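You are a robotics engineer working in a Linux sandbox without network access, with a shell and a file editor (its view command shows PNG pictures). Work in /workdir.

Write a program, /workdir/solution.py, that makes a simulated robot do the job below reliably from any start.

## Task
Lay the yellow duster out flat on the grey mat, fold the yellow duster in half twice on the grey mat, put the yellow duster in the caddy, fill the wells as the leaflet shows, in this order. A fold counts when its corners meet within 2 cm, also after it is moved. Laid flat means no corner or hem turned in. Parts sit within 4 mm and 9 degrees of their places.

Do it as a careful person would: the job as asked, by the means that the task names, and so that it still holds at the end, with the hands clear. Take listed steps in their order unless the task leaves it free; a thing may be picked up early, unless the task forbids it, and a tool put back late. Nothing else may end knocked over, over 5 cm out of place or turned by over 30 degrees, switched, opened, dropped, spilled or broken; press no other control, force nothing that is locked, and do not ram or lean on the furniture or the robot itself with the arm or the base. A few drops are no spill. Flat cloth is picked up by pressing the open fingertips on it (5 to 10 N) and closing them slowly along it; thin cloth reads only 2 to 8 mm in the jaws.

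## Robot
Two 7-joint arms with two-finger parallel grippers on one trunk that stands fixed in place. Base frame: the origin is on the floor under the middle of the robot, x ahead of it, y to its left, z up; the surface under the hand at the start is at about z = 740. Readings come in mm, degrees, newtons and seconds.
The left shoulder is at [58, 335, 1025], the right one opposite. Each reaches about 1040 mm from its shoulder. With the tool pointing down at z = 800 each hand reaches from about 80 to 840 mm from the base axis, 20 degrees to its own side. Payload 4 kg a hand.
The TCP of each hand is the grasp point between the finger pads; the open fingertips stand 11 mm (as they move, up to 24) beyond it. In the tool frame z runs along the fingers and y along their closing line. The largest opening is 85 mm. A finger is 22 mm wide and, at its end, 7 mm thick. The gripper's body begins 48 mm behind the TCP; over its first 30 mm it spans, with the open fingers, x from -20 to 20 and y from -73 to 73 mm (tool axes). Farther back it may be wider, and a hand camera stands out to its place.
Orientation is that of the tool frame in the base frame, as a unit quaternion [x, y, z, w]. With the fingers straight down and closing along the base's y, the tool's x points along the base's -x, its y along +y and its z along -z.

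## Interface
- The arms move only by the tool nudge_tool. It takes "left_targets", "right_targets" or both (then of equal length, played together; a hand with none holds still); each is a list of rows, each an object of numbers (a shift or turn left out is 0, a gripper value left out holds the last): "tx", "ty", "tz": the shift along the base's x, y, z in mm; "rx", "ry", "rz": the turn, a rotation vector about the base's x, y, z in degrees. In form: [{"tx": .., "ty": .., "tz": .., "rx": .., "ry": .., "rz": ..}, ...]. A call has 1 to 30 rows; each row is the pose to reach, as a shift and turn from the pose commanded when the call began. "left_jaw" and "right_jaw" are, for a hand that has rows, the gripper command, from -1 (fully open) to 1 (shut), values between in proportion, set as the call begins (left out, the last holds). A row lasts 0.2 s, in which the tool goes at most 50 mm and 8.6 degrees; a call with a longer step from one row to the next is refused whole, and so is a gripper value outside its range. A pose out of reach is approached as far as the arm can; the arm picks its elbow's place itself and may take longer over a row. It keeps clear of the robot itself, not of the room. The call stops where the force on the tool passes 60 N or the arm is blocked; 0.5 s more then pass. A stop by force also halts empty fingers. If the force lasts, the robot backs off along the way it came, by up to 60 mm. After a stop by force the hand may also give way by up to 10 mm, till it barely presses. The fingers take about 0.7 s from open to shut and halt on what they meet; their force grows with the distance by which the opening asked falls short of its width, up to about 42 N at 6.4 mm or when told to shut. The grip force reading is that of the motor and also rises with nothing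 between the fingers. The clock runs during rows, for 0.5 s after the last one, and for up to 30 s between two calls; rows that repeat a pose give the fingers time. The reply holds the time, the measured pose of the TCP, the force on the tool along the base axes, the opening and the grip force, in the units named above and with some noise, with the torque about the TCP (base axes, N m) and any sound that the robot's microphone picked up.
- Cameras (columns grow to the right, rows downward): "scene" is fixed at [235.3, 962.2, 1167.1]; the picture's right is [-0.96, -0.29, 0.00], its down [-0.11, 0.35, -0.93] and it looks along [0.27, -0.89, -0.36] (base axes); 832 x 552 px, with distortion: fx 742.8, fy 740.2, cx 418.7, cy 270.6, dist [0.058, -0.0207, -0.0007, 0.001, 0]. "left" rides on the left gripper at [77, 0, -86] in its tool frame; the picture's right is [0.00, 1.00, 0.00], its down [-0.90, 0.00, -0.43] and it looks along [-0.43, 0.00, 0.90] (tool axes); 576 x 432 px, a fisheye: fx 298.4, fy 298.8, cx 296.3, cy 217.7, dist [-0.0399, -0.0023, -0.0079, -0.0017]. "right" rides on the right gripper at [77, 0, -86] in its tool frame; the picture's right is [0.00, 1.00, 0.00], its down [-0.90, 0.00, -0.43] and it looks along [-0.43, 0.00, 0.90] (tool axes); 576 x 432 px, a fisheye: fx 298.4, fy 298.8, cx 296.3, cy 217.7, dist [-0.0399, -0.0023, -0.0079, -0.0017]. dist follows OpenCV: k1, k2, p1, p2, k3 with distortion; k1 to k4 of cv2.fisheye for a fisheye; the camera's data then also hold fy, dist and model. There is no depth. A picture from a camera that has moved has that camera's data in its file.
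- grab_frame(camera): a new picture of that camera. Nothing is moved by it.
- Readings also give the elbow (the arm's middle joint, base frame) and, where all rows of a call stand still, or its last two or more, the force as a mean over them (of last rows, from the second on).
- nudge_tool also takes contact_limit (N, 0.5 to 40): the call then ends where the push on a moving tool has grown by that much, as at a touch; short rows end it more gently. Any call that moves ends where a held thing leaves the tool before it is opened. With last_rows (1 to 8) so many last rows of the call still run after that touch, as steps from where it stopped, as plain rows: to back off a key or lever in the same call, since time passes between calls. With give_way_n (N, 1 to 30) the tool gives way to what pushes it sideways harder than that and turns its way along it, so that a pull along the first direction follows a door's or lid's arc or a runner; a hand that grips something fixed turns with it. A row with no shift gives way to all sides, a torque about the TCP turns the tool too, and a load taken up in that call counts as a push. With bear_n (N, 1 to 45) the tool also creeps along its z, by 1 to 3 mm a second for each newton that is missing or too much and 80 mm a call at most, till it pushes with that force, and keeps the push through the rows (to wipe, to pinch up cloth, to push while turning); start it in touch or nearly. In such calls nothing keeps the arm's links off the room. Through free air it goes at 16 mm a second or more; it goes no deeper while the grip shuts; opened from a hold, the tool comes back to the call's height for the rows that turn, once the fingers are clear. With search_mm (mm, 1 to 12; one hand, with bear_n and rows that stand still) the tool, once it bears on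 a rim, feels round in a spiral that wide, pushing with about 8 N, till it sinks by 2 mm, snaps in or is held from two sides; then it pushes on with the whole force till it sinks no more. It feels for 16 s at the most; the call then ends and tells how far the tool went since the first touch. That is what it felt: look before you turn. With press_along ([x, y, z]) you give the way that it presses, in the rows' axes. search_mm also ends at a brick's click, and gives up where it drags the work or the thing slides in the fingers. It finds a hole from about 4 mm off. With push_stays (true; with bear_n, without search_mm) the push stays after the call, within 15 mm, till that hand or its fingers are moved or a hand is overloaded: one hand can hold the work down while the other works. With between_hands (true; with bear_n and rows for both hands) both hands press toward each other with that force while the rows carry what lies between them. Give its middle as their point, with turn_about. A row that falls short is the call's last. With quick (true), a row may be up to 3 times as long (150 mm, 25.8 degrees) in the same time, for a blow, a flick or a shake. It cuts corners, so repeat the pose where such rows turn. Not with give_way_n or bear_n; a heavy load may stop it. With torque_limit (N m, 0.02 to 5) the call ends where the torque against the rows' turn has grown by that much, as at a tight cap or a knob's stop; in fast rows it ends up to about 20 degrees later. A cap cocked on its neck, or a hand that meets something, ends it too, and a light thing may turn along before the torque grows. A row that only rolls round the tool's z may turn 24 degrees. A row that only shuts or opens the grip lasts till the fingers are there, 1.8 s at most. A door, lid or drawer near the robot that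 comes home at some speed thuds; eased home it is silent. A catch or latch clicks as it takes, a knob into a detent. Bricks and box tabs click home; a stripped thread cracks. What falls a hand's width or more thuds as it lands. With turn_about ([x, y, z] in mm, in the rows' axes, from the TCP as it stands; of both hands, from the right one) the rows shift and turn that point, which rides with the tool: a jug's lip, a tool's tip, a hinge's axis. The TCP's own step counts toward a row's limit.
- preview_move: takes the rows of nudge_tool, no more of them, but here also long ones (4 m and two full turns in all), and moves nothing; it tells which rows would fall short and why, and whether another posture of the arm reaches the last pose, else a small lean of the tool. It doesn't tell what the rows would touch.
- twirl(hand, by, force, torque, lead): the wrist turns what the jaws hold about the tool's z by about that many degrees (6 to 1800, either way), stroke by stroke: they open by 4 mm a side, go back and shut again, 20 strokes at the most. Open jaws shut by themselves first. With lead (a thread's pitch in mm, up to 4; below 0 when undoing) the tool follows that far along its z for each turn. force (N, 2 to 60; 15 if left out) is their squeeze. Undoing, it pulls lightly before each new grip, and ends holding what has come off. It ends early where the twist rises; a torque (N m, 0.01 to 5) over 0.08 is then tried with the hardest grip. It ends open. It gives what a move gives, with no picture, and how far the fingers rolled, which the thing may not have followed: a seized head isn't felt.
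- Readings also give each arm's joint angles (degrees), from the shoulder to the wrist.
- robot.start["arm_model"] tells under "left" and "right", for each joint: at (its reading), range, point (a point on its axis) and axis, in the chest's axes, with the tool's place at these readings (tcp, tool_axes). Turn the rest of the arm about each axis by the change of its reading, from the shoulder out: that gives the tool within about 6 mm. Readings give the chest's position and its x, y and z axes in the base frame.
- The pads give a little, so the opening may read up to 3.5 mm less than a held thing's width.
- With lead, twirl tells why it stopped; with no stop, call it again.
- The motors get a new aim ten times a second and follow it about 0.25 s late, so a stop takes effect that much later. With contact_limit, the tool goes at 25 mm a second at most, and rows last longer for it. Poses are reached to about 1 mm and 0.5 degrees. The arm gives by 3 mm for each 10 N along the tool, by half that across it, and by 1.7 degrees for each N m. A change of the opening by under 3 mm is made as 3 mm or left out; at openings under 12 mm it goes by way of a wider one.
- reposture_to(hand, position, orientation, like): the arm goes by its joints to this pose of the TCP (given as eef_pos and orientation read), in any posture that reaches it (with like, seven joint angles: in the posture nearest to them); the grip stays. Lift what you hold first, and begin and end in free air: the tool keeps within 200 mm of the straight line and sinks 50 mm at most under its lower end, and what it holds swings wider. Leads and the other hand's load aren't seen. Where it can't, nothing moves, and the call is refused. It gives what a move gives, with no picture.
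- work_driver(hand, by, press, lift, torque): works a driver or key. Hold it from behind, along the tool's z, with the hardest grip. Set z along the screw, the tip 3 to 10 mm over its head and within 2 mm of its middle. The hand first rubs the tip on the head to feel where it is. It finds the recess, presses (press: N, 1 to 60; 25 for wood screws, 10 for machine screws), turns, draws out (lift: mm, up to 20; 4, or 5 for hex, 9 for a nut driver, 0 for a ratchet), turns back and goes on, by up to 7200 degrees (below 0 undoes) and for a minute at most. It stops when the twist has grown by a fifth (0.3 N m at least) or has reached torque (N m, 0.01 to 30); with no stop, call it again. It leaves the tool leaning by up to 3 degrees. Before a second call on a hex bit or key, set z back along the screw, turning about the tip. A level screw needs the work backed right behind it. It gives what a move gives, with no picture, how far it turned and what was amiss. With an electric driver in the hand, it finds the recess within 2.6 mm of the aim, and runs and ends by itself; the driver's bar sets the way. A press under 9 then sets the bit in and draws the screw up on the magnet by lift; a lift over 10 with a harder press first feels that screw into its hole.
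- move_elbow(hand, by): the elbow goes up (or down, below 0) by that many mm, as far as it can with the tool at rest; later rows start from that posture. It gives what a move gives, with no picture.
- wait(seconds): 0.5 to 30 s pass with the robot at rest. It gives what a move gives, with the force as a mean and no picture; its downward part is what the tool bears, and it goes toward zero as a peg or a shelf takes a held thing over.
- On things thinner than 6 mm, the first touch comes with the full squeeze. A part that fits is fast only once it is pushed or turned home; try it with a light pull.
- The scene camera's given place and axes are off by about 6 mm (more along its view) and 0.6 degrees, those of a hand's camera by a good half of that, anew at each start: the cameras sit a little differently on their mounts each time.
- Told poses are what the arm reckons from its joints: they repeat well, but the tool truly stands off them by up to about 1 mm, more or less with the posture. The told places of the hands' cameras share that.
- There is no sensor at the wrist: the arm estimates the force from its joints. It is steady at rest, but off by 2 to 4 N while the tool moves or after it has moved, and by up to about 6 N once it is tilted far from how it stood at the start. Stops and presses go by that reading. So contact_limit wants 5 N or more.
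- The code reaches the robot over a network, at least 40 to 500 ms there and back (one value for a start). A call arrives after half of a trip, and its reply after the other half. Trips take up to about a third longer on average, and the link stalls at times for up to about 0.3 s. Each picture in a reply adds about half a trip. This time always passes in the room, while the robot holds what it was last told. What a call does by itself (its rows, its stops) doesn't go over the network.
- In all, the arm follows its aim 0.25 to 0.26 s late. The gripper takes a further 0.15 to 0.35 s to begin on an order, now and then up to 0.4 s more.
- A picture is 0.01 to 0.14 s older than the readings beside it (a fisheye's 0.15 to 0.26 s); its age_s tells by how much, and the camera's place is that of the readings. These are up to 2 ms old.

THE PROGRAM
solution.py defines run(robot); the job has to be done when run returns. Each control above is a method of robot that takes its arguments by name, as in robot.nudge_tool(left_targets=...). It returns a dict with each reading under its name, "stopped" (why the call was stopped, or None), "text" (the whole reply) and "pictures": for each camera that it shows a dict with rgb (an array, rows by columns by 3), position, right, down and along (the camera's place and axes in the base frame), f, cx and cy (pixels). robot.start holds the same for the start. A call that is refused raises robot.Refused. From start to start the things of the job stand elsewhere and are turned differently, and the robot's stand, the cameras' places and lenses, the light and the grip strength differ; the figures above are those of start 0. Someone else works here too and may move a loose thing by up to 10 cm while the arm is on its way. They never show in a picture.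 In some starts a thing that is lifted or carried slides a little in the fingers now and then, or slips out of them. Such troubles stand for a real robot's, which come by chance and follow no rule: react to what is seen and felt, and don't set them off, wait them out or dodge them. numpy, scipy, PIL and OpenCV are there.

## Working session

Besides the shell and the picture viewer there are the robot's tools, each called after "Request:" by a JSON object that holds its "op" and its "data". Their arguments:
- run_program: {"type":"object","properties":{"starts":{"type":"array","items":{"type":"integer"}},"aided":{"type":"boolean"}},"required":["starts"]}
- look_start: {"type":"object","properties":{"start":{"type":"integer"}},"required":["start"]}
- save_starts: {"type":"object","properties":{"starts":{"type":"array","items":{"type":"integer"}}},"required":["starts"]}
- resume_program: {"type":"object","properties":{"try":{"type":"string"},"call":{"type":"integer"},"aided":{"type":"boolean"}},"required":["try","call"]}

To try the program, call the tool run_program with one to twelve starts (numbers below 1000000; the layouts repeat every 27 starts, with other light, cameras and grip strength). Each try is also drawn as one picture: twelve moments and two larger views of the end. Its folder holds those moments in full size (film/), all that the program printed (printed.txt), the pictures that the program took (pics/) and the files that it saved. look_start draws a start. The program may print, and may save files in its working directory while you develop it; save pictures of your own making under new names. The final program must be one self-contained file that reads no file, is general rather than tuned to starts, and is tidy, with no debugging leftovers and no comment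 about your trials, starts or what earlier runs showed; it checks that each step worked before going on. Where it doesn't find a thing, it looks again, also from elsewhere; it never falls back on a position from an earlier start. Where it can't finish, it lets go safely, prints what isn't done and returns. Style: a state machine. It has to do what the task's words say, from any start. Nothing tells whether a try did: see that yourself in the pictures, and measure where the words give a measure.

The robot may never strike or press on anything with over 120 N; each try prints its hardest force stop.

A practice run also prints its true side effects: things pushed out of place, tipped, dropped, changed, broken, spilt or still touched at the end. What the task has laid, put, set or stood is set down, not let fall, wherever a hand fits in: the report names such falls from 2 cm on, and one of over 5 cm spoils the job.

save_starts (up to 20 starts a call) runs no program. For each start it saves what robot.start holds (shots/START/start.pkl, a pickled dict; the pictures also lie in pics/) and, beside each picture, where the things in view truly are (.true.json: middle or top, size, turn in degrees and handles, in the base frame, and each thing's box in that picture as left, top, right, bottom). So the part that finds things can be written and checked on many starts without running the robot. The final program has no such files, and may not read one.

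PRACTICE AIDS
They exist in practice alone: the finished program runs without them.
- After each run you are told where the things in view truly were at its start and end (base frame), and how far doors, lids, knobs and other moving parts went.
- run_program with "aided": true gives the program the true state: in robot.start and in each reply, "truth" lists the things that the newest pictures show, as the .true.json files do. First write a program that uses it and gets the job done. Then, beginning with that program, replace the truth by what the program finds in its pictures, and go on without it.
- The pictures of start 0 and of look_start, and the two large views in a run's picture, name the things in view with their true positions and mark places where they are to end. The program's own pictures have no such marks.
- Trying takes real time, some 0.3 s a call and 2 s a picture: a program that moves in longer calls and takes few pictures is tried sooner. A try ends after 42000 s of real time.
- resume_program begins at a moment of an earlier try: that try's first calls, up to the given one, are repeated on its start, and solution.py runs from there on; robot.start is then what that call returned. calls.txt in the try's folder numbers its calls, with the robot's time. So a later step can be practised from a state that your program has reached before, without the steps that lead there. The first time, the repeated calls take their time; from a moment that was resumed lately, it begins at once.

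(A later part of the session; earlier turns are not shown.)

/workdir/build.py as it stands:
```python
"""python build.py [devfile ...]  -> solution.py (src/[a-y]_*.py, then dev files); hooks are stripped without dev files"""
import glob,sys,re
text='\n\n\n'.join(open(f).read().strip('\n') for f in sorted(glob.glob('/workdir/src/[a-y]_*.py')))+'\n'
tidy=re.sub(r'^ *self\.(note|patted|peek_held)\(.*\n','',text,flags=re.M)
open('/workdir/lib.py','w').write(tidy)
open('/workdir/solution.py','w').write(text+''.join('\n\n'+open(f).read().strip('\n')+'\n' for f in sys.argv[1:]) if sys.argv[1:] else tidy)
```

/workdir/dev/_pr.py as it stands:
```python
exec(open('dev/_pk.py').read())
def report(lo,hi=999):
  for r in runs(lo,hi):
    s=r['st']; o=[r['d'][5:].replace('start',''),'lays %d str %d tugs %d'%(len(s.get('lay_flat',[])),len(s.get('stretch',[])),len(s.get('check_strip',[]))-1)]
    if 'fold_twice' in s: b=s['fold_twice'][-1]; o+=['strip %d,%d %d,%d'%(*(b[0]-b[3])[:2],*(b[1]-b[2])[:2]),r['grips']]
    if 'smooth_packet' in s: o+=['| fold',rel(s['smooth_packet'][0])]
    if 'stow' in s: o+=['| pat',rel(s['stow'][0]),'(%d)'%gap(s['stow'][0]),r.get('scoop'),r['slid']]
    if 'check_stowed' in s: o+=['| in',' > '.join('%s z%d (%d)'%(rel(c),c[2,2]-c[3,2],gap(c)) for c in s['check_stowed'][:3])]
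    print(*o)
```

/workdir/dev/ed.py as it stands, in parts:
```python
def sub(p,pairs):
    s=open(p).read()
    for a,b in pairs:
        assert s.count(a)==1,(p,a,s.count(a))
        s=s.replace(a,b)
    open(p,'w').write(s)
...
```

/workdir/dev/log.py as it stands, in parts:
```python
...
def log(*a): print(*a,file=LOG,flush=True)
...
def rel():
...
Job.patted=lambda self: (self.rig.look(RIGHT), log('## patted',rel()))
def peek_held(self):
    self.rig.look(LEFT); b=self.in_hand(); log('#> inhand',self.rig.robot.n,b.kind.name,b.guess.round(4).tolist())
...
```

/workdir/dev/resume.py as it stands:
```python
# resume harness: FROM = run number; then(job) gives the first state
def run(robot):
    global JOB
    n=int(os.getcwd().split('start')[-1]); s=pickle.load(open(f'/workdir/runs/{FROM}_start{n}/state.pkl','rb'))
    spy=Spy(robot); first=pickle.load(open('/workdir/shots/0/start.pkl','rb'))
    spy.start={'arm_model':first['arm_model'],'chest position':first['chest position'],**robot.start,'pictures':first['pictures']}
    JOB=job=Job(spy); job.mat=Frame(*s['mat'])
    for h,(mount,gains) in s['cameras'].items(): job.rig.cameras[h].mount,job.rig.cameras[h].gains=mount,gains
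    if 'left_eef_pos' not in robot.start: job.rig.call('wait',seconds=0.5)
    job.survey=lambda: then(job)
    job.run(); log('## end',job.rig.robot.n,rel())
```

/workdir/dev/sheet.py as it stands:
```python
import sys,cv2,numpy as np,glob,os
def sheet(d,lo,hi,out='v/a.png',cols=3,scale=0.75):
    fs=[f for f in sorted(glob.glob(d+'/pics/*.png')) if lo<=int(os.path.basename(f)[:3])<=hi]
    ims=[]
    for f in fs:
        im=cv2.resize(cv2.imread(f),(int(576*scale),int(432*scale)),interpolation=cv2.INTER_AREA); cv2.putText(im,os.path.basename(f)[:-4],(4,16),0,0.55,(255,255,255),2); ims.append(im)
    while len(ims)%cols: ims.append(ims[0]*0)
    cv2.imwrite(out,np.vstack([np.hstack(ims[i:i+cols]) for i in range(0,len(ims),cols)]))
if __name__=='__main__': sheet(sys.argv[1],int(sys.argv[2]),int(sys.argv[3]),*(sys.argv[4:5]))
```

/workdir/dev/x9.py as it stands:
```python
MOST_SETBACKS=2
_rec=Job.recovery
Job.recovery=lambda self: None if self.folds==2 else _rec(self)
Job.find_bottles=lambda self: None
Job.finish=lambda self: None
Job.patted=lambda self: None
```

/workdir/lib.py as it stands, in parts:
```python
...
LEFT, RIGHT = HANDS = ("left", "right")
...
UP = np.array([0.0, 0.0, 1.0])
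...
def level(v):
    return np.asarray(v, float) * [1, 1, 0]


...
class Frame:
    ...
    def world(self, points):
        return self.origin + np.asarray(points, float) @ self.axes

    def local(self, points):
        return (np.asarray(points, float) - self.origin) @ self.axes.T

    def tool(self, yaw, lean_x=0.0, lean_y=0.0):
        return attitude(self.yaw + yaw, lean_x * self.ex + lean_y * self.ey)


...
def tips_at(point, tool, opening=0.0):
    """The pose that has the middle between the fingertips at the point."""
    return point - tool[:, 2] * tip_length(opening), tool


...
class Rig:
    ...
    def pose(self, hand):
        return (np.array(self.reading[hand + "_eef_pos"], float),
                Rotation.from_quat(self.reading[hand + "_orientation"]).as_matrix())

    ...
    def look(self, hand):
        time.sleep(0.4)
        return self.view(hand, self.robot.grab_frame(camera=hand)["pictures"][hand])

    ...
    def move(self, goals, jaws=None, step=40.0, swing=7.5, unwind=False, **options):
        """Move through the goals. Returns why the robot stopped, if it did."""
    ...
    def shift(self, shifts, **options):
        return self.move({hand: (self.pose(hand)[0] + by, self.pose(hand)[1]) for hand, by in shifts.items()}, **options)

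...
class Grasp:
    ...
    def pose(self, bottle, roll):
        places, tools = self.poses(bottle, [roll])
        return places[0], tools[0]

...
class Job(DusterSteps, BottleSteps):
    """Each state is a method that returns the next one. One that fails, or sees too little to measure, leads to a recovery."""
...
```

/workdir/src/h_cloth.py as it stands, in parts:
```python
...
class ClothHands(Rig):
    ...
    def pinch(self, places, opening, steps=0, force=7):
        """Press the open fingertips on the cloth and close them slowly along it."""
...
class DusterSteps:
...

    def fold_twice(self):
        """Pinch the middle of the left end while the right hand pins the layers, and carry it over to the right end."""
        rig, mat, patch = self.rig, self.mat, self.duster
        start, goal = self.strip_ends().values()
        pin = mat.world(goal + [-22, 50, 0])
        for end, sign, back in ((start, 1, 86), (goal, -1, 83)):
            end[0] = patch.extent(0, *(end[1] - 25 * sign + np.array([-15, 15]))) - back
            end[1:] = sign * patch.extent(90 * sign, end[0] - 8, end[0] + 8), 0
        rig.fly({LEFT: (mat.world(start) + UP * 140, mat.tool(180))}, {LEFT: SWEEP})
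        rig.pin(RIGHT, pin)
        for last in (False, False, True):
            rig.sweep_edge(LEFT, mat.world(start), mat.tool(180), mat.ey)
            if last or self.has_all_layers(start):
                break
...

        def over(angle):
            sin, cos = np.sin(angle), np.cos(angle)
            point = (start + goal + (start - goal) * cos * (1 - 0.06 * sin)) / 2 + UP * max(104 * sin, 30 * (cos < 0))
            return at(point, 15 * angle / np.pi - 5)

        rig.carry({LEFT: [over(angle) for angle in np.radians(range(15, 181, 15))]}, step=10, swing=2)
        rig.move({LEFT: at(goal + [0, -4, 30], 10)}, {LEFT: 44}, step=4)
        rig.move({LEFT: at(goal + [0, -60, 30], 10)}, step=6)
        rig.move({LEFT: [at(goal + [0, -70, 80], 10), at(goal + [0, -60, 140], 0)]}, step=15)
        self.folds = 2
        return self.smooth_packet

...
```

```bash
cd /workdir; sed -n '172,187p' runs/127_start747/calls.txt | tr '\n' ';'; cat > dev/t7.py <<'E'
FROM='127'
MOST_SETBACKS=0
def then(job):
    rig,mat=job.rig,job.mat; job.folds=2; job.flat=True
    tips=mat.local(rig.pose(LEFT)[0]+rig.pose(LEFT)[1][:,2]*24); log('#> tips',tips.round())
    goal=level(tips)+[0,60,0]
    rig.look(LEFT)
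    def at(y,z,lean=10): return tips_at(mat.world(goal+[0,y,z]),mat.tool(180,0,lean))
    rig.move({LEFT:[at(-70,80),at(25,70)]},{LEFT:0},step=15); rig.look(LEFT)
    for z in ZS:
        rig.move({LEFT:[at(25,60),at(25,z)]},step=10)
        rig.move({LEFT:at(-55,z)},step=6); rig.move({LEFT:[at(-70,80)]},step=15); rig.look(LEFT)
    return job.smooth_packet
ZS=(17,)
Job.finish=lambda self: None
Job.find_bottles=lambda self: None
E
python build.py dev/log.py dev/resume.py dev/t7.py
```

```text
172 323.2 s nudge_tool;173 324.8 s nudge_tool;174 326.4 s nudge_tool;175 327.6 s nudge_tool;176 329.1 s nudge_tool;177 330.2 s nudge_tool;178 331.7 s nudge_tool;179 332.6 s nudge_tool;180 333.8 s nudge_tool;181 335.3 s nudge_tool;182 341.0 s nudge_tool;183 343.6 s nudge_tool;184 345.1 s nudge_tool;185 347.6 s nudge_tool;186 350.6 s nudge_tool;187 351.1 s grab_frame;
```

Request:
{"op": "resume_program", "data": {"try": "127_start747", "call": 150, "aided": true}}

```text
start 747: the program ran to its end; ended at 378 s after 59 calls; force stops 0; side effects: none; picture: runs/128_start747/film.png
truly, at the start (base frame, mm): yellow duster middle [759.0, -410.0, 741.0], its own corners [[964.0, -493.0, 741.0], [844.0, -215.0, 742.0], [564.0, -330.0, 741.0], [687.0, -599.0, 760.0]], 100% lying open; grey mat top [533.0, -101.0, 744.0], turned -90.0 degrees; caddy top [504.0, 211.0, 746.0], turned -87.0 degrees; caddy middle [553.0, 214.0, 755.0], turned -87.0 degrees; silver paint bottle middle [551.0, 393.0, 783.0], turned -1.0 degrees; gold paint bottle middle [638.0, 469.0, 783.0], turned 8.0 degrees; black paint bottle middle [491.0, 468.0, 783.0], turned 94.0 degrees; white glue bottle middle [620.0, 376.0, 792.0], turned -90.0 degrees; red paint dauber middle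 [536.0, 447.0, 776.0], turned -110.0 degrees; blue paint dauber middle [431.0, 436.0, 776.0], turned -72.0 degrees; green paint dauber middle [697.0, 368.0, 751.0], turned 93.0 degrees; orange paint dauber middle [379.0, 495.0, 770.0], turned -16.0 degrees; bottle board middle [515.0, 409.0, 743.0], turned -90.0 degrees; grey mat middle [533.0, -101.0, 742.0], turned -90.0 degrees; caddy leaflet middle [853.0, 270.0, 873.0], turned -92.0 degrees
truly, at the end (base frame, mm): yellow duster middle [503.0, 219.0, 749.0], its own corners [[581.0, 142.0, 747.0], [567.0, 147.0, 749.0], [570.0, 147.0, 754.0], [573.0, 148.0, 747.0]], 26% lying open; grey mat top [533.0, -101.0, 744.0], turned -90.0 degrees; caddy top [504.0, 211.0, 746.0], turned -87.0 degrees; caddy middle [553.0, 214.0, 755.0], turned -87.0 degrees; silver paint bottle middle [551.0, 393.0, 783.0], turned -1.0 degrees; gold paint bottle middle [638.0, 469.0, 783.0], turned 8.0 degrees; black paint bottle middle [491.0, 468.0, 783.0], turned 94.0 degrees; white glue bottle middle [620.0, 376.0, 792.0], turned -90.0 degrees; red paint dauber middle [536.0, 447.0, 776.0], turned -110.0 degrees; blue paint dauber middle [431.0, 436.0, 776.0], turned -72.0 degrees; green paint dauber middle [697.0, 368.0, 751.0], turned 93.0 degrees; orange paint dauber middle [379.0, 495.0, 770.0], turned -16.0 degrees; bottle board middle [515.0, 409.0, 743.0], turned -90.0 degrees; caddy leaflet middle [853.0, 270.0, 873.0], turned -92.0 degrees; grey mat middle [533.0, -101.0, 742.0], turned -90.0 degrees
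```

```bash
cd /workdir; grep "look\|^##\|^#>" runs/128_start747/log.txt | cut -c1-130 | head -24; python dev/sheet.py runs/128_start747 0 999
```

```text
#> tips [ -85. -161.   31.]
1 look left [[1, -155, 2], [-23, -127, 28], [-8, -120, 32], [-2, -147, 1]] top 32 open 0.26
4 look left [[1, -155, 2], [-23, -127, 28], [-8, -120, 32], [-2, -147, 1]] top 32 open 0.26
10 look left [[1, -155, 2], [-26, -153, 14], [-14, -152, 19], [-2, -147, 1]] top 34 open 0.26
## smooth_packet 10 [[1, -155, 2], [-26, -153, 14], [-14, -152, 19], [-2, -147, 1]] top 34 open 0.26
15 look left [[2, -155, 2], [-18, -155, 2], [-13, -151, 15], [-2, -147, 1]] top 22 open 0.27
#> packet [155. 153.] -3
21 look right [[2, -155, 2], [-18, -156, 1], [-12, -153, 8], [-2, -147, 1]] top 22 open 0.27
## patted [[2, -155, 2], [-18, -156, 1], [-12, -153, 8], [-2, -147, 1]] top 22 open 0.27
## stow 26 [[2, -155, 2], [-17, -157, 1], [-12, -157, 7], [-2, -147, 1]] top 21 open 0.27
29 look left [[2, -155, 2], [-17, -157, 1], [-12, -157, 7], [-2, -147, 1]] top 21 open 0.27
#> packet [155. 154.] -3
31 look left [[2, -155, 2], [-17, -157, 1], [-12, -157, 7], [-2, -147, 1]] top 21 open 0.27
33 look left [[2, -155, 2], [-17, -157, 1], [-12, -157, 7], [-2, -147, 1]] top 21 open 0.27
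#> grip 2.4
## check_stowed 49 [[48, 243, 3], [34, 248, 6], [37, 252, 13], [40, 249, 3]] top 20 open 0.26
51 look left [[48, 243, 3], [34, 248, 6], [37, 252, 13], [40, 249, 3]] top 20 open 0.26
#> stowed [156. 155.] [0. 9. 8.] [82. 87.]
#> slid 0
## check_stowed 57 [[48, 243, 3], [34, 248, 5], [37, 248, 10], [40, 249, 3]] top 20 open 0.26
59 look left [[48, 243, 3], [34, 248, 5], [37, 248, 10], [40, 249, 3]] top 20 open 0.26
#> stowed [157. 153.] [1. 9. 8.] [83. 88.]
#> slid 1
## end 59 [[48, 243, 3], [34, 248, 5], [37, 248, 10], [40, 249, 3]] top 20 open 0.26
```

View /workdir/v/a.png

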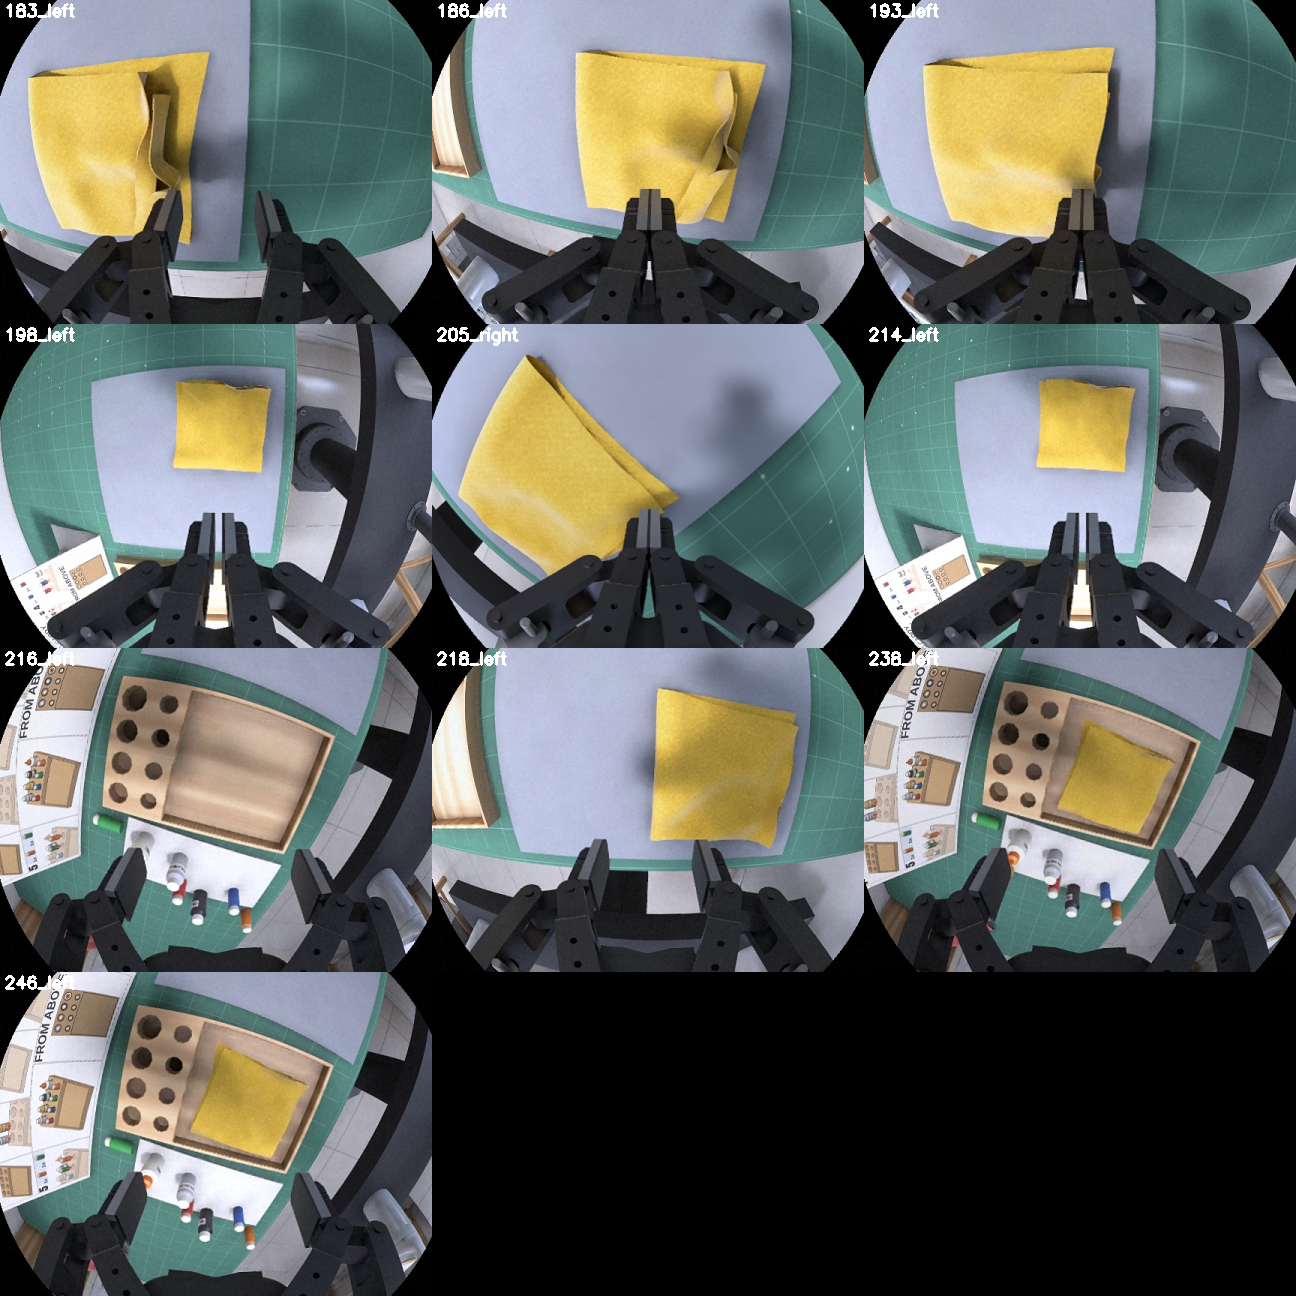

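```bash
cd /workdir; python - <<'E'
exec(open('dev/ed.py').read())
sub('src/h_cloth.py',[('''        rig.move({LEFT: at(goal + [0, -60, 30], 10)}, step=6)
        rig.move({LEFT: [at(goal + [0, -70, 80], 10), at(goal + [0, -60, 140], 0)]}, step=15)
''','''        self.brush_out(at(goal + [0, -60, 30], 10))
        self.peek_fold()
        rig.move({LEFT: [at(goal + [0, 25, z], 10) for z in (70, 17)]}, {LEFT: 0}, step=12)
        self.brush_out(at(goal + [0, -55, 17], 10))
'''),
('''    def fold_twice(self):
''','''    def brush_out(self, pose):
        """Push over the pinched end where it still stands, and rise beyond it."""
        self.rig.move({LEFT: pose}, step=6)
        self.rig.shift({LEFT: UP * 55 - self.mat.ey * 10}, step=15)

    def fold_twice(self):
''')])
s=open('build.py').read().replace('note|patted|peek_held','note|patted|peek_held|peek_fold'); open('build.py','w').write(s)
s=open('dev/log.py').read().replace("def peek_held(self):","Job.peek_fold=lambda self: (self.rig.look(LEFT), log('## released',rel()))\ndef peek_held(self):"); open('dev/log.py','w').write(s)
s=open('dev/_pr.py').read().replace("    if 'smooth_packet' in s:","    if 'released' in s: o+=['| rel',rel(s['released'][0]),'z%d'%s['released'][0][2,2]]\n    if 'smooth_packet' in s:"); open('dev/_pr.py','w').write(s)
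E
python build.py; python -c "exec(open('dev/_smoke.py').read())" 2>&1 | grep -v "^Not done" | sed 's/check_stowed!the duster does not lie folded in the caddy//' | tr '\n' ' '; python build.py dev/log.py dev/x9.py
```

```text
0 fold_twice:-10 ('left', [460.0, -339.0, 852.0], [56.0, 76.0, 0.0, 10.0, -8.0, 83.0, -55.0]) smooth_packet:-13 ('left', [460.0, -334.0, 880.0], [56.0, 75.0, -0.0, 7.0, -8.0, 87.0, -55.0])  1  2 fold_twice:-7 ('left', [465.0, -281.0, 840.0], [56.0, 75.0, 0.0, 13.0, -2.0, 89.0, -57.0]) smooth_packet:-18 ('left', [465.0, -281.0, 880.0], [56.0, 76.0, 0.0, 2.0, -2.0, 98.0, -57.0])  3  4 fold_twice:-15 ('left', [528.0, -214.0, 853.0], [50.0, 77.0, -0.0, 5.0, 0.0, 98.0, -50.0]) smooth_packet:-18 ('left', [528.0, -208.0, 880.0], [49.0, 76.0, -0.0, 2.0, 0.0, 102.0, -49.0])  5  6 fold_twice:-7 ('left', [470.0, -325.0, 840.0], [56.0, 75.0, 0.0, 13.0, -6.0, 82.0, -59.0]) smooth_packet:-18 ('left', [470.0, -325.0, 880.0], [56.0, 77.0, -0.0, 2.0, -6.0, 91.0, -60.0])  7  8 fold_twice:-10 ('left', [522.0, -184.0, 853.0], [50.0, 75.0, 0.0, 10.0, 4.0, 100.0, -49.0]) smooth_packet:-15 ('left', [522.0, -179.0, 880.0], [50.0, 75.0, -0.0, 5.0, 4.0, 104.0, -48.0])  9 fold_twice:-14 ('left', [498.0, -315.0, 852.0], [53.0, 77.0, 0.0, 6.0, -8.0, 85.0, -53.0]) smooth_packet:-18 ('left', [498.0, -310.0, 880.0], [52.0, 77.0, -0.0, 2.0, -8.0, 90.0, -53.0])  10 fold_twice:-13 ('left', [424.0, -246.0, 840.0], [60.0, 77.0, 0.0, 7.0, 4.0, 103.0, -62.0]) smooth_packet:-18 ('left', [424.0, -246.0, 880.0], [60.0, 77.0, 0.0, 2.0, 4.0, 109.0, -62.0])  11 fold_twice:-12 ('left', [510.0, -277.0, 840.0], [52.0, 77.0, 0.0, 8.0, -4.0, 88.0, -56.0]) smooth_packet:-18 ('left', [509.0, -267.0, 890.0], [52.0, 76.0, 0.0, 2.0, -4.0, 96.0, -48.0])  12  13  14 fold_twice:-11 ('left', [543.0, -282.0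, 839.0], [49.0, 77.0, 0.0, 9.0, -9.0, 83.0, -51.0]) smooth_packet:-18 ('left', [543.0, -282.0, 880.0], [49.0, 77.0, 0.0, 2.0, -9.0, 90.0, -52.0])  15  16 check_flat:-2 ('right', [674.0, 124.0, 880.0], [41.0, 70.0, -0.0, 18.0, 10.0, 82.0, -43.0])  17 fold_twice:-15 ('left', [419.0, -346.0, 853.0], [60.0, 77.0, 0.0, 5.0, -5.0, 88.0, -63.0]) smooth_packet:-18 ('left', [418.0, -341.0, 880.0], [60.0, 77.0, -0.0, 2.0, -5.0, 93.0, -63.0])  18 fold_twice:-14 ('left', [450.0, -274.0, 840.0], [57.0, 78.0, 0.0, 6.0, 0.0, 96.0, -57.0]) smooth_packet:-18 ('left', [450.0, -274.0, 880.0], [57.0, 76.0, -0.0, 2.0, 0.0, 102.0, -57.0])  19  20  21 check_flat:-1 ('right', [723.0, 25.0, 880.0], [31.0, 69.0, -0.0, 19.0, 5.0, 83.0, -30.0]) fold_twice:-9 ('left', [501.0, -299.0, 853.0], [52.0, 75.0, 0.0, 11.0, -7.0, 84.0, -53.0]) smooth_packet:-11 ('left', [500.0, -294.0, 880.0], [52.0, 74.0, -0.0, 9.0, -7.0, 88.0, -53.0])  22 check_flat:-3 ('right', [722.0, 33.0, 880.0], [31.0, 70.0, 0.0, 17.0, 5.0, 84.0, -27.0]) fold_twice:-9 ('left', [509.0, -298.0, 840.0], [52.0, 76.0, 0.0, 11.0, -7.0, 83.0, -56.0]) smooth_packet:-18 ('left', [509.0, -298.0, 880.0], [52.0, 77.0, 0.0, 2.0, -7.0, 91.0, -57.0])  23  24  25  26 fold_twice:-18 ('left', [455.0, -291.0, 853.0], [57.0, 78.0, 0.0, 2.0, -2.0, 96.0, -55.0]) smooth_packet:-18 ('left', [456.0, -286.0, 880.0], [57.0, 76.0, -0.0, 2.0, -2.0, 98.0, -55.0])  
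```

```bash
cd /workdir; python - <<'E'
exec(open('dev/ed.py').read())
sub('src/h_cloth.py',[('''        self.brush_out(at(goal + [0, -60, 30], 10))
        self.peek_fold()
        rig.move({LEFT: [at(goal + [0, 25, z], 10) for z in (70, 17)]}, {LEFT: 0}, step=12)
        self.brush_out(at(goal + [0, -55, 17], 10))
''','''        rig.move({LEFT: at(goal + [0, -60, 30], 10)}, step=6)
        self.peek_fold()
        rig.move({LEFT: [at(goal + [0, y, z], 10) for y, z in ((-70, 80), (25, 70), (25, 17))]}, {LEFT: 0}, step=15)
        rig.move({LEFT: at(goal + [0, -55, 17], 10)}, step=6)
        rig.move({LEFT: [at(goal + [0, -70, 80], 10), at(goal + [0, -60, 140], 0)]}, step=15)
'''),
('''    def brush_out(self, pose):
        """Push over the pinched end where it still stands, and rise beyond it."""
        self.rig.move({LEFT: pose}, step=6)
        self.rig.shift({LEFT: UP * 55 - self.mat.ey * 10}, step=15)

''',''),
('''        """Pinch the middle of the left end while the right hand pins the layers, and carry it over to the right end."""
''','''        """Pinch the middle of the left end while the right hand pins the layers, and carry it over to the right end.

        Two brushing strokes, a high and a low one, then push over what still stands of the pinch.
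        """
''')])
E
python build.py; python -c "exec(open('dev/_smoke.py').read())" 2>&1 | grep -v "^Not done" | sed 's/check_stowed!the duster does not lie folded in the caddy//; s/([^)]*)//g' | tr '\n' ' '; python build.py dev/log.py dev/x9.py
```

```text
0  1  2  3  4  5  6  7  8  9  10  11  12  13  14  15  16 check_flat:-2   17  18  19  20  21 check_flat:-1   22 check_flat:-3   23  24  25  26  
```

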